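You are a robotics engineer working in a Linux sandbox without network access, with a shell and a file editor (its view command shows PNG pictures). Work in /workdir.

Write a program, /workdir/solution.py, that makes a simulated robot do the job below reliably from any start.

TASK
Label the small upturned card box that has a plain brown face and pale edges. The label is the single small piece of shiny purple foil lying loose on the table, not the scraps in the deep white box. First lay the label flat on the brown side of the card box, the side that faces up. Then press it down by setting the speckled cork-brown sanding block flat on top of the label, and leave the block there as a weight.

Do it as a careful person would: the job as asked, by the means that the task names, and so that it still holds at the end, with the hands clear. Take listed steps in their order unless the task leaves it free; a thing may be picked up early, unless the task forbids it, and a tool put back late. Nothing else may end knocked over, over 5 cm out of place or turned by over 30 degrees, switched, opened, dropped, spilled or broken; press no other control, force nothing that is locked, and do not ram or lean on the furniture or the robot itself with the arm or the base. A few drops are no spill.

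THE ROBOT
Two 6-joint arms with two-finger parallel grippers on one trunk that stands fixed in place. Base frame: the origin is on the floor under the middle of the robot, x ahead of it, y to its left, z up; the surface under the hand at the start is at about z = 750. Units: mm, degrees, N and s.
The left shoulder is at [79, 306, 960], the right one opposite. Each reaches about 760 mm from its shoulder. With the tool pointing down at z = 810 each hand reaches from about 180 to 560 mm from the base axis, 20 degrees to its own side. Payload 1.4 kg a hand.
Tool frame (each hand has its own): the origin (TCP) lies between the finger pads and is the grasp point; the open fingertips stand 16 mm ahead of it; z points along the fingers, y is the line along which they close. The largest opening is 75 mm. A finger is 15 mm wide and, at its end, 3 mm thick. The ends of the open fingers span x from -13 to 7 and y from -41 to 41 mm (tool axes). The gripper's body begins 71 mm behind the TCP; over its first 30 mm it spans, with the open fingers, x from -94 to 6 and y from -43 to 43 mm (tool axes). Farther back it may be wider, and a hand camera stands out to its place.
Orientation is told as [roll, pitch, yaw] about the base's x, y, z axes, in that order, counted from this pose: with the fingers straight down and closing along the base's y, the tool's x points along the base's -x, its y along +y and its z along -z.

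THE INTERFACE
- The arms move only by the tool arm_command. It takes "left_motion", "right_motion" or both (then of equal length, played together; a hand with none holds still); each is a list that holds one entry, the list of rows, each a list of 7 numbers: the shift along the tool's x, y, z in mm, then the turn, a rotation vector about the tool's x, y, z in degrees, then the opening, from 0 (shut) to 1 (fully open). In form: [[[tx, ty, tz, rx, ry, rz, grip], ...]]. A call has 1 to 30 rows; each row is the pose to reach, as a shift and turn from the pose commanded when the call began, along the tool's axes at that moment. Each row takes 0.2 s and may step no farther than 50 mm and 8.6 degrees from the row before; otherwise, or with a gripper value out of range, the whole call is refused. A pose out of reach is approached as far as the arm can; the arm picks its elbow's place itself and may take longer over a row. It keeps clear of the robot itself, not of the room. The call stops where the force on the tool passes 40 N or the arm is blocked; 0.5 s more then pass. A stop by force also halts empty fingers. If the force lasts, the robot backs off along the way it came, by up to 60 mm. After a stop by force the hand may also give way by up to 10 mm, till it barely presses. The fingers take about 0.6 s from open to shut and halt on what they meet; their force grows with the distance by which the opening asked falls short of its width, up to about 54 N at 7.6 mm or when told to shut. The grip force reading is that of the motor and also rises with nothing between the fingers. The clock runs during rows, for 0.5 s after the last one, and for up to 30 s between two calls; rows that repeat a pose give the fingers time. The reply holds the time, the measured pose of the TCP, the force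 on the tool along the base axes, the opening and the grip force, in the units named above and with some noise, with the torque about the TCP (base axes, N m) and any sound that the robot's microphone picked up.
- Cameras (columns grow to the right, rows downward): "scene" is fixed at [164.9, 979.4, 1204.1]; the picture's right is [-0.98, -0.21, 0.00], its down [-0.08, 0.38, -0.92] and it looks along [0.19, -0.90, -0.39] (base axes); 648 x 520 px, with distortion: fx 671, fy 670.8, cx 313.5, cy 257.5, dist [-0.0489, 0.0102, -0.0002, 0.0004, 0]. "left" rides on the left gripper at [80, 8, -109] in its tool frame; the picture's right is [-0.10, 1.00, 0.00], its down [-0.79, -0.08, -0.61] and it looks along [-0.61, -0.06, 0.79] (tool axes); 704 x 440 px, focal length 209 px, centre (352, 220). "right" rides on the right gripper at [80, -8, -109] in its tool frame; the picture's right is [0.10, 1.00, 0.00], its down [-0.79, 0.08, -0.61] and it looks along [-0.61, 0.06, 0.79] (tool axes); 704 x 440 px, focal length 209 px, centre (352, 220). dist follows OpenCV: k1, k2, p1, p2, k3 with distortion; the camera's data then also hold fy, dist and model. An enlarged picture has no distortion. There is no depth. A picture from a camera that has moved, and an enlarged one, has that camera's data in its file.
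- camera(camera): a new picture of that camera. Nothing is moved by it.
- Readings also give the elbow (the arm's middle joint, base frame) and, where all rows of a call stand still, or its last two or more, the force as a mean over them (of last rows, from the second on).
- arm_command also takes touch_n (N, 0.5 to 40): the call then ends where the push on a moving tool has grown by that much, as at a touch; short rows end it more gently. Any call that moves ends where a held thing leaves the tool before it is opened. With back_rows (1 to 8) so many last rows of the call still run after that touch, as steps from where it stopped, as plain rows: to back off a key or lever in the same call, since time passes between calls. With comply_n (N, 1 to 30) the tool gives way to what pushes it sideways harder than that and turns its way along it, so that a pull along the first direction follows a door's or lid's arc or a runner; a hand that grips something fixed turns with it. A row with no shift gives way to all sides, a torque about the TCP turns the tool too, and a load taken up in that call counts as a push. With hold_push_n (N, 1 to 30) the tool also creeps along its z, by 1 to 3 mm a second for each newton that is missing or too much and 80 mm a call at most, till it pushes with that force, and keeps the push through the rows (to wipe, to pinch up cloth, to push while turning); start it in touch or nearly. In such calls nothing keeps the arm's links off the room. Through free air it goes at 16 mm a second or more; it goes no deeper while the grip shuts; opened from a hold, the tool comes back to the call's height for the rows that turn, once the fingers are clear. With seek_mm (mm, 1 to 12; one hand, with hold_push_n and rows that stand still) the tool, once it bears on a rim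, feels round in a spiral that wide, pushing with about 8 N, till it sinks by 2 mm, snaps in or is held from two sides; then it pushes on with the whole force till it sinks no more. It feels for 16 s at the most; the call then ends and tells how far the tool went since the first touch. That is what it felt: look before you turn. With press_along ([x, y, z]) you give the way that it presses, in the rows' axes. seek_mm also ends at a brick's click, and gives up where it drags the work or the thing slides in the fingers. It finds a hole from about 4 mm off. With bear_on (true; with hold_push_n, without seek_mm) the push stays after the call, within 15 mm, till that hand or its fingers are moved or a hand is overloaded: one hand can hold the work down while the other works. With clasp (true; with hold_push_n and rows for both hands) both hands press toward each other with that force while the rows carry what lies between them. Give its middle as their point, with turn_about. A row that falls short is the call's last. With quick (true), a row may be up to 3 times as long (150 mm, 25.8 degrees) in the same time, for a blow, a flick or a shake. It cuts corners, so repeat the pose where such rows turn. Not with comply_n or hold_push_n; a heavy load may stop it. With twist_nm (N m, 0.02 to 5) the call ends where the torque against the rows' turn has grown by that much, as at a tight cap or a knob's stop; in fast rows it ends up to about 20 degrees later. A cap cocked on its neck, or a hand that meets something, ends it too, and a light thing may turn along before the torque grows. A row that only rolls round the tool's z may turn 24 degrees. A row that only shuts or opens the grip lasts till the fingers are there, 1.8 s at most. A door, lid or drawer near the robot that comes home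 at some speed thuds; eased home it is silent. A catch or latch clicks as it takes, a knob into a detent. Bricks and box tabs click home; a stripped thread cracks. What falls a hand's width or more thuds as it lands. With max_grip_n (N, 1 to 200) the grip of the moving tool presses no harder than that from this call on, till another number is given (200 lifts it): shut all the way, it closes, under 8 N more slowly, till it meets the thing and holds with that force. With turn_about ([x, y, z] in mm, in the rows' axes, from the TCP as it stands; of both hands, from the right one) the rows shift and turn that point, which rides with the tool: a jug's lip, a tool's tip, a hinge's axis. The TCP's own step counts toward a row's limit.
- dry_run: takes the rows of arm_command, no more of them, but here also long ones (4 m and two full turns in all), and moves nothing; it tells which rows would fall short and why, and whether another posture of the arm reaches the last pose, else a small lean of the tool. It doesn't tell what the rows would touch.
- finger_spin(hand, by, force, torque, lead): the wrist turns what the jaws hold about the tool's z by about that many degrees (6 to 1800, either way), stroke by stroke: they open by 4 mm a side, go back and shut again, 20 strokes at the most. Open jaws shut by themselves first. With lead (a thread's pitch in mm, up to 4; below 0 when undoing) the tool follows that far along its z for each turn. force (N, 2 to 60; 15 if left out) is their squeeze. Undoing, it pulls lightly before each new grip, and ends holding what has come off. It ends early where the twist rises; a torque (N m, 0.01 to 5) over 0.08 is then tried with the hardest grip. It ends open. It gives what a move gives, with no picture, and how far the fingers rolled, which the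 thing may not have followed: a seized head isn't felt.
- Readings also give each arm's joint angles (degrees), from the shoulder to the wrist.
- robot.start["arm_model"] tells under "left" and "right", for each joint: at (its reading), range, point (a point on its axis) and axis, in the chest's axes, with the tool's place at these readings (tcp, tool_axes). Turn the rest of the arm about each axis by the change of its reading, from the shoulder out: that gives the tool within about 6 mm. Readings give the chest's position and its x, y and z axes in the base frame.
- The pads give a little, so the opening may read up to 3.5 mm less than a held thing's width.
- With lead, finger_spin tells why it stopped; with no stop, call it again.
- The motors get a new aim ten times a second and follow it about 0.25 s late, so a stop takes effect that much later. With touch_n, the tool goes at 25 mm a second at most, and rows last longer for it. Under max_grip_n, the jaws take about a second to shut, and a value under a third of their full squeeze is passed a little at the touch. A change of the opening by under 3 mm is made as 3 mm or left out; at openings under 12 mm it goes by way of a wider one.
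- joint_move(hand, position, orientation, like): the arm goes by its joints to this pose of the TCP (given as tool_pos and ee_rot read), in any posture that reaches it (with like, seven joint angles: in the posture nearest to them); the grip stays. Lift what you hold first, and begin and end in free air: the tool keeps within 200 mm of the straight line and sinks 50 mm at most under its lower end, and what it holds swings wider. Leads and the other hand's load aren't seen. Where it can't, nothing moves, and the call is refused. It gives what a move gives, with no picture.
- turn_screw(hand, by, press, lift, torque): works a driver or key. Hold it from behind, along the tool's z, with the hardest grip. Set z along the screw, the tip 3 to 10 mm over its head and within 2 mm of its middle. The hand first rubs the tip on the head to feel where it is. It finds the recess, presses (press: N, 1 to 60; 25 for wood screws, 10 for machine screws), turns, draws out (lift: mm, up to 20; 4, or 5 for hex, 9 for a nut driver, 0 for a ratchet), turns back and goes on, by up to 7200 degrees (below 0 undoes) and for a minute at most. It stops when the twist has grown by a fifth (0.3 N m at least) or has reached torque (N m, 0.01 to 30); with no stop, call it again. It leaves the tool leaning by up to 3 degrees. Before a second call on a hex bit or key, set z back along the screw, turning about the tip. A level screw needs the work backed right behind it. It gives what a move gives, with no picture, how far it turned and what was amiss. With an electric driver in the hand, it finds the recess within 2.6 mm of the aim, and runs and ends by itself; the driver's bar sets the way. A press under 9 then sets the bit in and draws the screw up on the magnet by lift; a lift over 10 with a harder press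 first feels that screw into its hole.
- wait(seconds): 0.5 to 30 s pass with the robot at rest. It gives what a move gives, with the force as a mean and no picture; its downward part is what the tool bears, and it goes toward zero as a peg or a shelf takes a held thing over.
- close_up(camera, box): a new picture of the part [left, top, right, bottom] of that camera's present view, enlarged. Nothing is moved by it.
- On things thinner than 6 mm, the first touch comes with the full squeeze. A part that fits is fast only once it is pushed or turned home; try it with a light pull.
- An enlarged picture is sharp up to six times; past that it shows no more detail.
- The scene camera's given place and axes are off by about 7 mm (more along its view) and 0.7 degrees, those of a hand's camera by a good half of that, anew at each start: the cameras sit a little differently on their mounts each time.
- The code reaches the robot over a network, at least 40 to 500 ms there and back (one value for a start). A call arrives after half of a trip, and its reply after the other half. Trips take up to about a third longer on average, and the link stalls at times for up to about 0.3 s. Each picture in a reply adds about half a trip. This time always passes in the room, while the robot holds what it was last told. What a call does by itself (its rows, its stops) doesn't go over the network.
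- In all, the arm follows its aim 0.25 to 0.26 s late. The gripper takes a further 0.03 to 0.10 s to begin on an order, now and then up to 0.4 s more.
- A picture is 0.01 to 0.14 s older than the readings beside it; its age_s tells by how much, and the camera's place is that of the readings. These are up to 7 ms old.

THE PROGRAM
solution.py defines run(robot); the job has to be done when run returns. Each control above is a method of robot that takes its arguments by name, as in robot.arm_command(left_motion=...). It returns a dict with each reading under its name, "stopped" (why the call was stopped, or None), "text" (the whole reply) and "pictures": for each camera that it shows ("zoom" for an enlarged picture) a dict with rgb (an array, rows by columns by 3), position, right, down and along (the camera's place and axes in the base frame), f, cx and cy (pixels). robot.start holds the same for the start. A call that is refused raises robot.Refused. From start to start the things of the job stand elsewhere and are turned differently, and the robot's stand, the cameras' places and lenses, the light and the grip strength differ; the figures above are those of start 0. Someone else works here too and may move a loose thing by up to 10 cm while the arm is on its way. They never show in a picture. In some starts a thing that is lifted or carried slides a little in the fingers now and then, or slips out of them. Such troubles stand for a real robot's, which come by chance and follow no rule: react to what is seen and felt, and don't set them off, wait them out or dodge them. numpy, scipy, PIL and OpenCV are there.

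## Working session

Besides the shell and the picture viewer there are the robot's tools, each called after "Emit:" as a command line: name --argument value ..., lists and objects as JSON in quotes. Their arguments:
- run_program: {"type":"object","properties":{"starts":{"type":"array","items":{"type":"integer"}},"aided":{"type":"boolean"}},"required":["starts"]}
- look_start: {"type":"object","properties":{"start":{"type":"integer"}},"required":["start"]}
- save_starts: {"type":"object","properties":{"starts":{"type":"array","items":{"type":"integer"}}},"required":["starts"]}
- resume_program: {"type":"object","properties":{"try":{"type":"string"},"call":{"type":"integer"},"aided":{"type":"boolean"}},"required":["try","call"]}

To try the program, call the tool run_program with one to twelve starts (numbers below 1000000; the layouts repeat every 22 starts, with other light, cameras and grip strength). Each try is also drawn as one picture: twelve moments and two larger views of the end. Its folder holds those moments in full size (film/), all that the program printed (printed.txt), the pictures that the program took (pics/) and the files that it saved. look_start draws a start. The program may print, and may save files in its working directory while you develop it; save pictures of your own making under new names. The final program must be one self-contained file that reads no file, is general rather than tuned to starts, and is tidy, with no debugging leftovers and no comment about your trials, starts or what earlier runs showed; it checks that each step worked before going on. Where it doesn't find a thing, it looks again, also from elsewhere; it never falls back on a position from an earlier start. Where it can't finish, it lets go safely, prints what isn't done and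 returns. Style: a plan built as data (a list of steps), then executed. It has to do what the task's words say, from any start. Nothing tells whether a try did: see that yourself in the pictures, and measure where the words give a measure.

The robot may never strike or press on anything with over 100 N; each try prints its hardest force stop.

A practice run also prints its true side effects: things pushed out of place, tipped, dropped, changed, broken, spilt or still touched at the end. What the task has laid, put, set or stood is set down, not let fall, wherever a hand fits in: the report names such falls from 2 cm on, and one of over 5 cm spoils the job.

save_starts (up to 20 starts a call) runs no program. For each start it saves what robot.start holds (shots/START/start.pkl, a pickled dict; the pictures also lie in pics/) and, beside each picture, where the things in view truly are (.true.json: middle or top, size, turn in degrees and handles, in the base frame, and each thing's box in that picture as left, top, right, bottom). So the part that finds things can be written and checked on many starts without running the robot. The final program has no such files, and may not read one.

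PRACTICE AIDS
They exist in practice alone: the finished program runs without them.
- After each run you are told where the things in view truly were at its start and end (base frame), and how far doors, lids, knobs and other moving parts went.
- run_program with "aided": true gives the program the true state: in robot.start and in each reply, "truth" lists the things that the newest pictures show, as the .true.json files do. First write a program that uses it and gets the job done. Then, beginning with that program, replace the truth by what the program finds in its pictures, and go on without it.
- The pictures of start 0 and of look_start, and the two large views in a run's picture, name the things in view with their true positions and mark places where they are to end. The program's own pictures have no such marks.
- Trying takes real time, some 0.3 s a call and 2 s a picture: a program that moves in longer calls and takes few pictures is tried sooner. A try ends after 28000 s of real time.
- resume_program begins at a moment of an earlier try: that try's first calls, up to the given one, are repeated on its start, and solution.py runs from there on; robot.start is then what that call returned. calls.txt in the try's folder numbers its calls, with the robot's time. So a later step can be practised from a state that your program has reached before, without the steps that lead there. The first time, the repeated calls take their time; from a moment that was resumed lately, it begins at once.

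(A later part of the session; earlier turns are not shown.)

```bash
cd /workdir; cat src/a_head.py src/b_arm.py
```

```text
"""Label the upturned card box with the purple foil and weigh the label down with the sanding block.

The left hand does the job. The right hand only brings a thing nearer if the left cannot reach it.
Lengths are in mm and angles in degrees, in the base frame unless said otherwise.
"""
from collections import namedtuple

import cv2
import numpy as np
from scipy.spatial.transform import Rotation

Thing = namedtuple("Thing", "name length width height")
Place = namedtuple("Place", "xy yaw z")  # middle, direction of the long side, height of what it lies on
Hold = namedtuple("Hold", "offset turn below")  # a thing's place as seen from the fingertips that hold it

BOX = Thing("card box", 120.0, 92.0, 69.0)
BLOCK = Thing("sanding block", 110.0, 62.0, 30.0)
LABEL = Thing("label", 68.0, 48.0, 6.0)
PALE_EDGE = 2.0  # width of the rim round the box's brown face

TABLE_Z = 750.0
BOX_TOP = TABLE_Z + BOX.height
TRAVEL_Z = BOX_TOP + 45.0
WORK_AREA = np.array([[130.0, -420.0], [670.0, 660.0]])

OPEN = 75.0
TIP_AHEAD = 16.0  # from the TCP to the ends of the fingers


class Setback(Exception):
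    """A step did not have the effect that it should have had."""


# ---------------------------------------------------------------- geometry

def rotation(vector):
    return Rotation.from_rotvec(vector, degrees=True).as_matrix()


def rotation_vector(matrix):
    return Rotation.from_matrix(matrix).as_rotvec(degrees=True)


def spin(angle):
    return rotation([0.0, 0.0, angle])


def pointing_down(yaw, pitch=0.0):
    """Tool axes. The camera looks along `yaw`; a pitch swings the fingers that way, about their closing line."""
    return spin(yaw) @ rotation([0.0, -pitch, 0.0]) @ np.diag([-1.0, 1.0, -1.0])


def axes_of(picture):
    return Rotation.from_matrix(np.column_stack([picture[key] for key in ("right", "down", "along")])).as_matrix()


def direction(angle):
    return np.array([np.cos(np.radians(angle)), np.sin(np.radians(angle))])


def bearing(vector):
    return np.degrees(np.arctan2(vector[1], vector[0]))


def wrap(angle, period=360.0):
    return (angle + period / 2) % period - period / 2


def distance(a, b):
    return float(np.linalg.norm(np.subtract(a, b)))


def rectangle(place, length, width, height=0.0):
    """Corners of a level rectangle that lies `height` above a place."""
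    along, across = direction(place.yaw) * length / 2, direction(place.yaw + 90) * width / 2
    return np.array([[*(place.xy + i * along + j * across), place.z + height]
                     for i, j in ((1, 1), (-1, 1), (-1, -1), (1, -1))])


def cuboid(thing, place):
    return np.vstack([rectangle(place, thing.length, thing.width, h) for h in (thing.height, 0.0)])


def offset_in(place, xy):
    """Points as seen from a place: along and across its long side."""
    return (np.asarray(xy) - place.xy) @ spin(place.yaw)[:2, :2]


def moved(place, offset, turn=0.0):
    """The place that lies at this offset from another, in the other's own axes."""
    return Place(place.xy + spin(place.yaw)[:2, :2] @ offset, place.yaw + turn, place.z)


def held_place(hand, hold):
    return moved(hand, hold.offset, hold.turn)._replace(z=hand.z - hold.below)


def hand_place(place, hold, near_yaw):
    """Where the fingertips are when they hold a thing at this place; of the two yaws, the nearer one."""
    yaw = near_yaw + wrap(place.yaw - hold.turn - near_yaw, 180)
    return moved(Place(place.xy, yaw, place.z + hold.below), np.negative(hold.offset))


def above(place, height=0.0):
    return np.array([*place.xy, place.z + height])


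def hull(points):
    return points[cv2.convexHull(points.astype(np.float32), returnPoints=False)[:, 0]]


def beyond(polygon, points):
    """Signed distance of each point from each side of a convex polygon, positive outside."""
    sides = np.roll(polygon, -1, axis=0) - polygon
    normals = sides[:, ::-1] * [1, -1] / np.linalg.norm(sides, axis=1)[:, None]
    normals *= np.sign(((polygon - polygon.mean(axis=0)) * normals).sum(axis=1))[:, None]
    return points @ normals.T - (polygon * normals).sum(axis=1)


def gap(one, other):
    """Room between two convex polygons; negative where they overlap."""
    return max(beyond(one, other).min(axis=0).max(), beyond(other, one).min(axis=0).max())


# ---------------------------------------------------------------- arms

class Linkage:
    """Forward and inverse kinematics of one arm, up to the point between its fingertips."""

    MARGIN = np.array([3.0, 3.0, 18.0, 2.0, 3.0, 4.0])  # kept from each joint's ends

    def __init__(self, model, chest):
        self.used = [i for i, (low, high) in enumerate(model["range"]) if high > low]
        self.home = np.array(model["at"])[self.used]
        self.range = np.array(model["range"])[self.used]
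        self.points = np.array(model["point"])[self.used] + chest
        axes = np.array(model["axis"])[self.used]
        self.axes = axes / np.linalg.norm(axes, axis=1)[:, None]
        self.tool = Rotation.from_matrix(np.transpose(model["tool_axes"])).as_matrix()
        self.tip = np.array(model["tcp"]) + chest + TIP_AHEAD * self.tool[:, 2]
        self.foot = self.points[0, :2]

    def _chain(self, joints):
        turn, shift, axes, points = np.eye(3), np.zeros(3), [], []
        for axis, point, own in zip(self.axes, self.points, rotation(self.axes * (joints - self.home)[:, None])):
            axes.append(turn @ axis)
            points.append(turn @ point + shift)
            turn, shift = turn @ own, shift + turn @ (point - own @ point)
        return turn @ self.tip + shift, turn @ self.tool, np.array(axes), np.array(points)

    def pose(self, joints):
        return self._chain(joints)[:2]

    def heading(self, joints):
        """Bearing of the upright plane in which the arm bends."""
        return joints[0] * self.axes[0, 2]

    def solve(self, position, axes, seed):
        """Joint angles for a pose, or None if the arm has none."""
        joints = np.array(seed, float)
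        for _ in range(40):
            at, facing, joint_axes, points = self._chain(joints)
            error = np.r_[position - at, rotation_vector(axes @ facing.T)]
            if np.abs(error).max() < 1e-3:
                return wrap(joints)
            jacobian = np.vstack([np.radians(np.cross(joint_axes, at - points)).T, joint_axes.T])
            step = np.linalg.lstsq(jacobian, error, rcond=None)[0]
            joints += step * min(1.0, 25.0 / np.abs(step).max())
        return None

    def allows(self, joints):
        return joints is not None and bool(
            (joints > self.range[:, 0] + self.MARGIN).all() and (joints < self.range[:, 1] - self.MARGIN).all())


class Calibration:
    """How a hand and its camera truly lie against the readings, learnt from the hand's own pictures."""

    DRIFT = np.diag([0.3, 0.3, 1.2]) ** 2  # change of the bias from one picture to the next

    def __init__(self, picture, position, axes):
        self.bias = np.zeros(3)  # lean about the arm's heading, lean across it, height
        self.spread = np.diag([3.0, 3.5, 5.0]) ** 2
        self.twist, self.twist_spread = 0.0, 4.0 ** 2  # turn about the vertical
        self.sightings = {}
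        self.nominal_mount = axes.T @ (picture["position"] - position)
        self.mount_shifts = []
        self.camera_axes = axes.T @ axes_of(picture)

    @property
    def mount(self):
        return self.nominal_mount + (np.median(self.mount_shifts, axis=0) if self.mount_shifts else 0.0)

    def error(self, heading, bias=None):
        """Shift, and turn about the fingertips, that lead from a read pose to the true one."""
        bias = self.bias if bias is None else bias
        return np.array([0.0, 0.0, bias[2]]), spin(self.twist) @ rotation(spin(heading) @ [bias[0], bias[1], 0.0])

    def learn_height(self, read_z, true_z):
        gain = self.spread[:, 2] / (self.spread[2, 2] + self.DRIFT[2, 2])
        self.bias = self.bias + gain * (true_z - read_z - self.bias[2])
        self.spread = self.spread - np.outer(gain, self.spread[2])
        self.bias[2] = true_z - read_z

    def learn_twist(self, thing, hand_xy, place):
        """A thing that stays put must seem to move against the hand; any angle between the two is the twist."""
        seen = spin(-self.twist)[:2, :2] @ (place.xy - hand_xy)
        now = hand_xy, seen, place.yaw - self.twist
        before = self.sightings.setdefault(thing, now)
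        moved, seemed = hand_xy - before[0], before[1] - seen
        span = np.linalg.norm(moved)
        if span < 50 and abs(np.linalg.norm(seemed) - span) < 8:
            return
        self.sightings[thing] = now
        if abs(np.linalg.norm(seemed) - span) < 5 + 0.04 * span and abs(wrap(now[2] - before[2], 180)) < 3:
            noise = np.degrees(4.0 / span) ** 2 + 1.0
            surprise = wrap(bearing(moved) - bearing(seemed) - self.twist)
            if surprise ** 2 < 9 * (self.twist_spread + noise):
                gain = self.twist_spread / (self.twist_spread + noise)
                self.twist += gain * surprise
                self.twist_spread *= 1 - gain


class Arm:
    """One arm with its fingers pointing down. Its poses are the calibrated ones of the point between the tips."""

    FAST, CARRY, SLOW, CREEP = 36.0, 22.0, 10.0, 5.0  # largest step of a row
    NEAREST = 205.0  # least x of the fingertips
    FRICTION = np.array([0.2, 0.7, 0.42, 0.32, 0.15, 0.32])  # how far a joint trails its aim
    SAG = np.array([0.0, -0.1, 0.1, -0.1, 0.0, -0.05])

    def __init__(self, robot, side):
        self.robot, self.side = robot, side
        self.linkage = Linkage(robot.start["arm_model"][side], np.array(robot.start["chest position"]))
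        self._take(robot.start)
        self.aim = self.joints.copy()
        self.opening, self.pitch = OPEN, 0.0
        self.load, self.hold = None, None
        self.white = None
        self.calibration = Calibration(robot.start["pictures"][side], *self.linkage.pose(self.joints))

    def _read(self, position, axes, coarse):
        fine = self.linkage.solve(position, axes, coarse)
        self.joints = coarse if fine is None else fine

    def _take(self, reply):
        axes = Rotation.from_euler("xyz", reply[f"{self.side}_ee_rot"], degrees=True).as_matrix() @ pointing_down(0)
        self._read(reply[f"{self.side}_tool_pos"] + TIP_AHEAD * axes[:, 2], axes,
                   np.array(reply[f"{self.side}_joint angles"])[self.linkage.used])
        self.width = reply[f"{self.side}_grip_width"]

    def pose(self, joints=None, bias=None):
        joints = self.joints if joints is None else joints
        position, axes = self.linkage.pose(joints)
        shift, turn = self.calibration.error(self.linkage.heading(joints), bias)
        return position + shift, turn @ axes

    @property
    def position(self):
        return self.pose()[0]

    @property
    def yaw(self):
        position, axes = self.pose()
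        return self._unwound(position, bearing(axes[:, 1]) - 90)

    @property
    def place(self):
        return Place(self.position[:2], self.yaw, self.position[2])

    def heading(self, position):
        return bearing(position[:2] - self.linkage.foot)

    def _unwound(self, position, yaw):
        """The yaw as the wrist reaches it, counted on from the arm's heading."""
        return self.heading(position) + wrap(yaw - self.heading(position))

    def _solve(self, position, axes, seed):
        for _ in range(2):
            if seed is not None:
                shift, turn = self.calibration.error(self.linkage.heading(seed))
                seed = self.linkage.solve(position - shift, turn.T @ axes, seed)
        return seed

    def reaches(self, position, yaw, pitch=None):
        """Whether the arm has this pose, with the hand and its camera clear of the robot's own stand."""
        ahead, aside = direction(yaw)
        if position[0] < self.NEAREST + 25 * abs(aside) + 70 * max(0.0, -ahead):
            return False
        axes = pointing_down(yaw, self.pitch if pitch is None else pitch)
        return self.linkage.allows(self._solve(np.array(position, float), axes, self.linkage.home))

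    def within_reach(self, position, yaw):
        """The position, drawn toward the middle of the arm's range as far as it has to be."""
        inward = np.r_[direction(bearing(self.linkage.foot + [300.0, 0.0] - position[:2])), 0.0]
        for back in np.arange(0.0, 300.0, 10.0):
            if self.reaches(position + back * inward, yaw):
                return position + back * inward
        raise Setback(f"the {self.side} arm cannot get near {np.round(position)}")

    def _play(self, aims, openings):
        """Send joint aims as rows of tool poses."""
        for first in range(0, len(aims), 30):
            position, axes = self.linkage.pose(self.aim)
            rows = []
            for aim, opening in zip(aims[first:first + 30], openings[first:first + 30]):
                to, facing = self.linkage.pose(aim)
                shift = to - position - TIP_AHEAD * (facing - axes)[:, 2]
                rows.append(np.r_[axes.T @ shift, rotation_vector(axes.T @ facing), opening / OPEN].tolist())
            reply = self.robot.arm_command(**{f"{self.side}_motion": [rows]})
            self._take(reply)
            self.aim, self.opening = aim, opening
            trouble = reply["stopped"] or next((key for key in reply if "out of reach" in key), None)
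            if trouble:
                self.aim = self.joints.copy()
                raise Setback(f"the {self.side} arm was stopped: {trouble}")

    def move(self, position, yaw=None, pace=FAST):
        """Go in a straight line, leading each joint by as much as its friction makes it trail."""
        goal, (start, axes), start_yaw = np.array(position, float), self.pose(), self.yaw
        turn = 0.0 if yaw is None else self._unwound(goal, yaw) - start_yaw
        lean = rotation_vector(axes @ pointing_down(start_yaw, self.pitch).T)
        swing = abs(turn) + np.linalg.norm(lean)
        count = int(np.ceil(1.5 * max(distance(start, goal) / pace, swing / min(6.5, pace / 4), 1.0)))
        lead = np.clip(self.aim - self.joints - self.SAG, -1.6 * self.FRICTION, 1.6 * self.FRICTION)
        joints, anchor, aims = self.joints, self.joints, []
        for share in np.linspace(0, 1, count + 1)[1:]:
            share = share * share * (3 - 2 * share)
            facing = rotation((1 - share) * lean) @ pointing_down(start_yaw + share * turn, self.pitch)
            joints = self._solve(start + share * (goal - start), facing, joints)
            if joints is None:
                raise Setback(f"the {self.side} arm cannot reach {np.round(goal)}")
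            way = np.sign(joints - anchor) * (np.abs(joints - anchor) > 0.06)
            lead = np.where(way != 0, way * np.maximum(self.FRICTION, way * lead * (count < 5)), lead)
            anchor = np.where(way != 0, joints, anchor)
            aims.append(joints + self.SAG + lead)
        self._play(aims + aims[-1:], [self.opening] * (count + 1))

    def rise(self):
        """Go up to where the hand and its load pass over the box."""
        here = self.place
        if here.z < TRAVEL_Z - 6:
            self.move(self.within_reach([*here.xy, TRAVEL_Z], here.yaw), pace=self.CARRY)

    def travel(self, position, yaw, upright=False):
        """Rise, then go as near as the arm can to a position at the height of travel or over it."""
        self.rise()
        if upright and self.load is None:
            self.pitch = 0.0
        goal = self.within_reach([*position[:2], max(position[2], TRAVEL_Z)], yaw)
        self.move(goal, yaw, self.FAST if self.load is None else self.CARRY)

    def settle(self, position, yaw, pace=SLOW):
        """Move, then correct if the readings are well off."""
        self.move(position, yaw, pace)
        for _ in range(2):
            if distance(self.position, position) > 4:
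                self.move(position, yaw, self.SLOW)

    def touch_lightly(self, hand, search=12.0, step=1.5):
        """Sink at a place in small steps until the tips no longer keep up, which has to be near its height."""
        self.move(above(hand, search), hand.yaw, self.CREEP)
        lead, lags = self.aim - self.joints, [0.0]
        position, axes = self.pose()
        for depth in np.arange(step, 2 * search, step):
            joints = self._solve(position - [0.0, 0.0, depth], axes, self.joints)
            self._play([joints + lead], [self.opening])
            lags.append(self.position[2] - (position[2] - depth))
            if lags[-1] - min(lags[-3:]) > 1.2 * step:
                return
        raise Setback(f"the {self.side} hand did not touch down at the height of {hand.z:.0f}")

    def bear_down(self, hand, press=5.0, search=12.0):
        """Sink at a place until the tips stay `press` mm above their aim, which makes about as many newtons."""
        for depth in np.arange(press, press + search, 2.5):
            self.move(above(hand, -depth), hand.yaw, self.CREEP)
            if self.position[2] > hand.z + search:
                break
            if self.position[2] - (hand.z - depth) > press:
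                return
        raise Setback(f"the {self.side} hand did not come to bear at the height of {hand.z:.0f}")

    def grip(self, *openings):
        """Take the fingers through these openings, one after the other."""
        self._play([self.aim] * (len(openings) + 1), [*openings, openings[-1]])

    def let_go(self, *openings):
        self.load, self.hold = None, None
        self.grip(*openings)

    def look(self):
        """A picture of the hand's camera, whose place also tells where the arm has come to rest."""
        picture = self.robot.camera(camera=self.side)["pictures"][self.side]
        axes = axes_of(picture) @ self.calibration.camera_axes.T
        self._read(picture["position"] - axes @ self.calibration.nominal_mount, axes, self.joints)
        return View(self, picture)
```

```bash
cd /workdir; cat src/c_vision.py
```

```text
# ---------------------------------------------------------------- seeing

def grown(mask, radius):
    disc = cv2.getStructuringElement(cv2.MORPH_ELLIPSE, (2 * radius + 1, 2 * radius + 1))
    return cv2.dilate(mask.astype(np.uint8), disc) > 0


def shrunk(mask, radius):
    return ~grown(~mask, radius)


def table_grid(cell):
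    """Points all over the work area, as rows along x and columns along y."""
    return np.stack(np.meshgrid(*(np.arange(*span, cell) for span in WORK_AREA.T), indexing="ij"), axis=-1)


class View:
    """A picture of a hand's camera, sorted into colours, with the geometry to measure in it."""

    FINGERTIP = (6.5, 1.9, -0.5)  # the corner that the camera sees: tool x, y beyond the opening, z

    def __init__(self, arm, picture):
        self.arm, self.joints = arm, arm.joints
        self.focal, self.centre = picture["f"], np.array([picture["cx"], picture["cy"]])
        self.shape = picture["rgb"].shape[:2]
        rgb = cv2.GaussianBlur(picture["rgb"].astype(np.float32), (0, 0), 0.8) + 2
        rgb /= self._white(rgb)
        red, green, blue = np.log(rgb).transpose(2, 0, 1)
        self.brightness = rgb.max(axis=2)
        self.purple = (red - green > 0.3) & (blue - green > 0.3) & (self.brightness > 0.1)
        self.brown = ((red - blue > 0.45) & (red - green > 0.19) & (red - green < 0.52) & (green - blue > 0.12)
                      & (green - blue < 0.75) & (self.brightness > 0.3))
        self.pale = (np.abs(red - blue) < 0.45) & (self.brightness > 0.38) & ~self.purple
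        self.cloth = self.pale & (np.abs(red - blue) < 0.22) & (np.abs(red - green) < 0.12)
        self.dark = (self.brightness <= 0.38) & (np.abs(red - blue) < 0.45) & ~self.purple
        grain = cv2.medianBlur(cv2.cornerMinEigenVal(red, 7), 5)
        self.speckled = self.brown & (grain > 0.018 ** 2) & ~grown(self.purple, 7)
        self.hidden = self.dark.copy()
        if arm.load is None and arm.width > OPEN - 2:
            self._learn_mount()

    def hide(self, thing, place):
        """Leave out of account the part of the picture that a thing covers."""
        self.hidden |= grown(self.region(cuboid(thing, place)), 8)

    def _white(self, rgb):
        """Colour of the tablecloth, against which all other colours are judged."""
        samples = self.sample(rgb, table_grid(10.0), TABLE_Z).reshape(-1, 3)
        samples = samples[samples.min(axis=1) > 25]
        tint = np.log(samples[:, :2] / samples[:, 1:])
        samples = samples[(np.abs(tint - [-0.04, 0.0]) < 0.15).all(axis=1)]
        if len(samples) > 60:
            self.arm.white = np.median(samples[samples[:, 1] > 0.65 * np.percentile(samples[:, 1], 95)], axis=0)
        return np.percentile(rgb, 85, axis=(0, 1)) if self.arm.white is None else self.arm.white

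    def camera(self, bias=None):
        position, axes = self.arm.pose(self.joints, bias)
        return position + axes @ self.arm.calibration.mount, axes @ self.arm.calibration.camera_axes

    def project(self, points, bias=None):
        origin, axes = self.camera(bias)
        local = (np.asarray(points) - origin) @ axes
        return self.centre + self.focal * local[..., :2] / np.maximum(local[..., 2:], 1.0)

    def on_level(self, pixels, z):
        """Where the lines of sight through these pixels meet a level plane."""
        origin, axes = self.camera()
        rays = np.c_[(pixels - self.centre) / self.focal, np.ones(len(pixels))] @ axes.T
        return origin[:2] + rays[:, :2] * (z - origin[2]) / np.minimum(rays[:, 2:], -1e-3)

    def sample(self, image, grid, z):
        """The image as a map from above, of a level plane; 0 where the picture does not show it."""
        pixels = self.project(np.dstack([grid, np.full(grid.shape[:2], z)])).astype(np.float32)
        return cv2.remap(image.astype(np.float32), np.clip(pixels, -9, 9999), None, cv2.INTER_LINEAR)

    def region(self, points):
        """Mask of what a convex body with these corners covers."""
        mask = np.zeros(self.shape, np.uint8)
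        cv2.fillConvexPoly(mask, np.int32(np.round(np.clip(hull(self.project(points)), -9999, 9999))), 1)
        return mask > 0

    def _learn_mount(self):
        """Find how the camera sits on the hand from where it sees the two fingertips."""
        calibration, equations, values = self.arm.calibration, [], []
        right, down, along = calibration.camera_axes.T
        for side in (-1, 1):
            x, outward, z = self.FINGERTIP
            tip = np.array([x, side * (self.arm.width / 2 + outward), z]) - calibration.nominal_mount
            pixel = self._fingertip(self.centre + self.focal * np.array([tip @ right, tip @ down]) / (tip @ along))
            if pixel is None:
                return
            for axis, slope in zip((right, down), (pixel - self.centre) / self.focal):
                equations.append(axis - slope * along)
                values.append(equations[-1] @ tip)
        shift = np.linalg.lstsq(np.array(equations), np.array(values), rcond=None)[0]
        if np.linalg.norm(shift) < 15 and np.abs(np.array(equations) @ shift - values).max() < 0.8:
            calibration.mount_shifts.append(shift)

    def _fingertip(self, near, reach=26, zoom=4):
        """The point of the dark finger that rises into a window round `near`, if it stands out clearly."""
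        left, top = np.int32(near) - reach
        window = np.s_[top:top + 2 * reach, left:left + 2 * reach]
        light = cv2.resize(np.where(self.purple, 1.0, self.brightness)[window], None, fx=zoom, fy=zoom,
                           interpolation=cv2.INTER_CUBIC)
        level = 0.5 * (np.percentile(light[-8 * zoom:], 8) + np.percentile(light, 60))
        labels = cv2.connectedComponents((light < level).astype(np.uint8), connectivity=4)[1]
        rising = labels[-1][labels[-1] > 0]
        if level < 0.3 or not len(rising):
            return None
        rows, columns = np.nonzero(labels == np.bincount(rising).argmax())
        end, neck = columns[rows < rows.min() + 2 * zoom], columns[rows < rows.min() + 9 * zoom]
        if not 2 * zoom < rows.min() < (2 * reach - 10) * zoom or np.ptp(end) > 8 * zoom or np.ptp(neck) > 17 * zoom:
            return None
        return np.array([left, top]) + (np.array([end.mean(), rows.min() - 0.5]) + 0.5) / zoom - 0.5


def outline_points(thing, place):
    """Corners of the part of a thing that shows as one brown patch."""
    if thing is BOX:
        return rectangle(place, BOX.length - 2 * PALE_EDGE, BOX.width - 2 * PALE_EDGE, BOX.height)
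    return cuboid(thing, place)


def likely_places(view, thing, patch, z, count=5, cell=4.0):
    """Places where a map from above shows a patch of the size of the thing's top."""
    grid = table_grid(cell)
    votes = np.where(patch | view.purple & (thing is BOX), 1.0, -1.0)
    seen = view.sample(np.where(view.hidden, 0.0, votes), grid, z + thing.height)
    span = np.arange(-88.0, 89.0, cell)
    around = np.stack(np.meshgrid(span, span, indexing="ij"), axis=-1)
    yaws, scores = np.arange(0.0, 180.0, 7.5), []
    for yaw in yaws:
        out = (np.abs(offset_in(Place(0.0, yaw, z), around)) - [thing.length / 2, thing.width / 2]).max(axis=-1)
        inside, ring = out < -2, (out > 2) & (out < 14)
        kernel = inside / inside.sum() - 0.7 * ring / ring.sum()
        scores.append(cv2.filter2D(seen, -1, kernel, borderType=cv2.BORDER_CONSTANT))
    best, best_yaw = np.max(scores, axis=0), yaws[np.argmax(scores, axis=0)]
    for _ in range(count):
        index = np.unravel_index(best.argmax(), best.shape)
        if best[index] < 0.5:
            return
        yield Place(grid[index], best_yaw[index], z)
        best[np.linalg.norm(grid - grid[index], axis=-1) < 45] = 0


Fit = namedtuple("Fit", "place bias spread support doubt")


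def fit_outline(view, thing, patch, edge, guess):
    """Fit the thing's outline, and with it the hand's bias, to the edge of the patch found at `guess`.

    `support` is the share of the outline that lies on that edge, `doubt` the share in plain view that does not.
    """
    calibration = view.arm.calibration
    labels = cv2.connectedComponents(patch.astype(np.uint8), connectivity=4)[1]
    covered = np.bincount(labels[view.region(outline_points(thing, guess)) & patch], minlength=1)
    if covered.max() < 150:
        return None
    patch = np.isin(labels, np.flatnonzero(covered > 0.15 * covered.max()))
    contours = cv2.findContours(patch.astype(np.uint8), cv2.RETR_EXTERNAL, cv2.CHAIN_APPROX_NONE)[0]
    points = np.vstack(contours)[:, 0]
    points = points[edge[points[:, 1], points[:, 0]]].astype(float)
    origin, axes = view.camera()
    per_mm = view.focal / max(40.0, ([*guess.xy, guess.z + thing.height] - origin) @ axes[:, 2])

    def outline(state):
        return hull(view.project(outline_points(thing, Place(state[:2], state[2], guess.z)), state[3:]))

    def misfit(state, chosen):
        return beyond(outline(state), chosen).max(axis=1) + 0.45

    start = np.r_[guess.xy, guess.yaw, calibration.bias]
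    prior = np.diag([30.0 ** -2, 30.0 ** -2, 20.0 ** -2, 0, 0, 0])
    prior[3:, 3:] = np.linalg.inv(calibration.spread + calibration.DRIFT)
    state, noise = start.copy(), 0.35 if thing is BOX else 1.2 if guess.z == TABLE_Z else 3.5
    for gate in (14, 11, 8, 6, 4, 3, 2, 1.5, 1.5):
        gate = max(gate * per_mm, 2.0, 1.5 * noise)
        chosen = points[np.abs(misfit(state, points)) < gate]
        if len(chosen) < 30:
            return None
        errors = misfit(state, chosen)
        slopes = np.column_stack([(misfit(state + 0.01 * unit, chosen) - errors) / 0.01 for unit in np.eye(6)])
        weights = 16 / (len(chosen) * max(noise, gate / 6) ** 2) / (1 + (3 * errors / gate) ** 2)
        information = slopes.T @ (weights[:, None] * slopes) + prior
        state = state - np.linalg.solve(information, slopes.T @ (weights * errors) + prior @ (state - start))

    place, corners = Place(state[:2], state[2], guess.z), outline(state)
    if np.abs(corners).max() > 3000:
        return None
    rim = np.vstack([np.linspace(a, b, int(distance(a, b) / 2) + 2)
                     for a, b in zip(corners, np.roll(corners, -1, axis=0))])
    on_edge = np.linalg.norm(rim[:, None] - chosen, axis=-1).min(axis=1) < 2 + noise + 0.5 * per_mm
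    pixels = np.clip(np.int32(np.round(rim)), 0, np.subtract(view.shape[::-1], 1))
    in_view = ~blind_spots(view)[pixels[:, 1], pixels[:, 0]]
    inside = np.zeros(view.shape, np.uint8)
    cv2.fillConvexPoly(inside, np.int32(corners), 1)
    inside = shrunk(inside > 0, 3) & ~grown(view.hidden | view.purple, 3)
    unfilled = 1 - patch[inside].mean() if inside.any() else 1.0
    return Fit(place, state[3:], np.linalg.inv(information)[3:, 3:], on_edge.mean(),
               max((in_view & ~on_edge).mean(), unfilled))


def blind_spots(view):
    """Where an outline cannot be judged: beside what is hidden or purple, and at the picture's border."""
    blind = grown(view.hidden | view.purple, 3)
    blind[:3] = blind[-3:] = blind[:, :3] = blind[:, -3:] = True
    return blind


def fit_solid(view, thing, z, expected=None):
    """The best fit of the box or the block, or None. Where it is expected, a smaller part of its outline will do."""
    if z > TABLE_Z:  # only its speckle tells the block from the brown face under it
        patch, edge = shrunk(grown(view.speckled, 2), 2), ~blind_spots(view)
    else:
        patch, edge = view.brown, grown(view.pale, 3) & ~blind_spots(view)
    patch = grown(shrunk(patch & ~view.hidden, 1), 1)
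    fit = expected and expected.z == z and fit_outline(view, thing, patch, edge, expected)
    if fit and fit.support > 0.3 and fit.doubt < 0.25 * fit.support:
        return fit
    fits = [fit_outline(view, thing, patch, edge, guess) for guess in likely_places(view, thing, patch, z)]
    fits = [fit for fit in fits if fit and fit.support > 0.6 and fit.doubt < 0.25]
    return max(fits, key=lambda fit: fit.support - fit.doubt, default=None)


def find_solid(view, thing, expected=None):
    """The place of the box or the block on the table, or None. The hand's calibration learns from it."""
    fit = fit_solid(view, thing, TABLE_Z, expected)
    if fit is None:
        return None
    calibration, hand_xy = view.arm.calibration, view.arm.pose(view.joints)[0][:2]
    calibration.bias, calibration.spread = fit.bias, fit.spread
    twist = calibration.twist
    if fit.support > 0.6:
        calibration.learn_twist(thing, hand_xy, fit.place)
    twist = calibration.twist - twist
    return Place(hand_xy + spin(twist)[:2, :2] @ (fit.place.xy - hand_xy), fit.place.yaw + twist, fit.place.z)


def lies_on(box, xy, margin=0.0):
    return bool((np.abs(offset_in(box, xy)) < [BOX.length / 2 - margin, BOX.width / 2 - margin]).all())


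def find_block_on(view, box, expected=None):
    """The place of the block if it stands on the box, or None."""
    if (view.speckled & ~view.hidden & view.region(outline_points(BOX, box))).sum() < 400:
        return None
    fit = fit_solid(view, BLOCK, BOX_TOP, expected)
    return fit.place if fit and lies_on(box, fit.place.xy) else None


Sheet = namedtuple("Sheet", "place length width outline openness")  # openness: the share of its area that it covers


def purple_patches(view):
    """Outlines of the purple patches that lie by themselves in full view; scraps among other foils do not."""
    purple = view.purple & ~view.hidden
    count, labels = cv2.connectedComponents(grown(purple, 3).astype(np.uint8))
    at_border = np.r_[labels[0], labels[-1], labels[:, 0], labels[:, -1]]
    for index in np.setdiff1d(np.flatnonzero(np.bincount(labels[purple], minlength=count) >= 30), at_border):
        patch = (labels == index) & purple
        ring = grown(patch, 9) & ~grown(patch, 4) & ~view.hidden & ~purple
        if ring.any() and (view.pale | view.brown)[ring].mean() > 0.8:
            yield hull(np.argwhere(patch)[:, ::-1]).astype(float)


def sheet_on(view, pixels, z):
    """The sheet that has this outline in the picture, if it lies at the height z."""
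    outline = hull(view.on_level(pixels, z + LABEL.height)).astype(np.float32)
    middle, sides, yaw = cv2.minAreaRect(outline)
    place = Place(np.array(middle), yaw + (90 if sides[1] > sides[0] else 0), z)
    return Sheet(place, max(sides), min(sides), outline, cv2.contourArea(outline) / (LABEL.length * LABEL.width))


def find_label(view, box, expected=None):
    """The purple sheet on the box or on the table, or None. Folds of the cloth may part it into several patches."""
    patches, sheets = list(purple_patches(view)), []
    for pixels in patches:
        z = BOX_TOP if box and lies_on(box, sheet_on(view, pixels, BOX_TOP).place.xy) else TABLE_Z
        for other in patches:
            if sheet_on(view, np.vstack([pixels, other]), z).length < 1.2 * LABEL.length:
                pixels = np.vstack([pixels, other])
        sheet = sheet_on(view, pixels, z)
        in_area = (np.clip(sheet.place.xy, *WORK_AREA) == sheet.place.xy).all()
        if in_area and sheet.width > 0.35 * LABEL.width and 0.5 < sheet.length / LABEL.length < 1.5:
            sheets.append(sheet)
    sheet = max(sheets, key=lambda sheet: sheet.openness, default=None)
    if sheet and expected and sheet.length < 0.85 * LABEL.length:  # so creased that either side may be the long one
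        if abs(wrap(sheet.place.yaw - expected.yaw, 180)) > 45:
            return sheet._replace(place=moved(sheet.place, (0.0, 0.0), 90.0), length=sheet.width, width=sheet.length)
    return sheet


def label_hold(view):
    """How the label lies between the fingertips, or None if it is not there."""
    arm = view.arm
    hand = arm.place
    near = view.region(cuboid(LABEL._replace(length=90.0, width=100.0), moved(hand, (0.0, 0.0), 90.0)))
    pixels = np.argwhere(view.purple & near)[:, ::-1]
    if len(pixels) < 200:
        return None
    extent = offset_in(hand, sheet_on(view, hull(pixels).astype(float), hand.z).outline)
    low, high = extent.min(axis=0), extent.max(axis=0)
    if (low > -4).any() or (high < 4).any() or (high - low).max() < 0.6 * LABEL.length:
        return None
    return arm.hold._replace(offset=(low + high) / 2)


def block_hold(view):
    """How the block lies in the fingers, or None if they are empty."""
    arm = view.arm
    if abs(arm.width - (BLOCK.width - 2)) > 5:
        return None
    expected = held_place(arm.place, arm.hold)
    fit = fit_solid(view, BLOCK, expected.z, expected)
    if fit is None or distance(fit.place.xy, expected.xy) > 30:
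        return arm.hold
    return arm.hold._replace(offset=np.array([offset_in(arm.place, fit.place.xy)[0], 0.0]))
```

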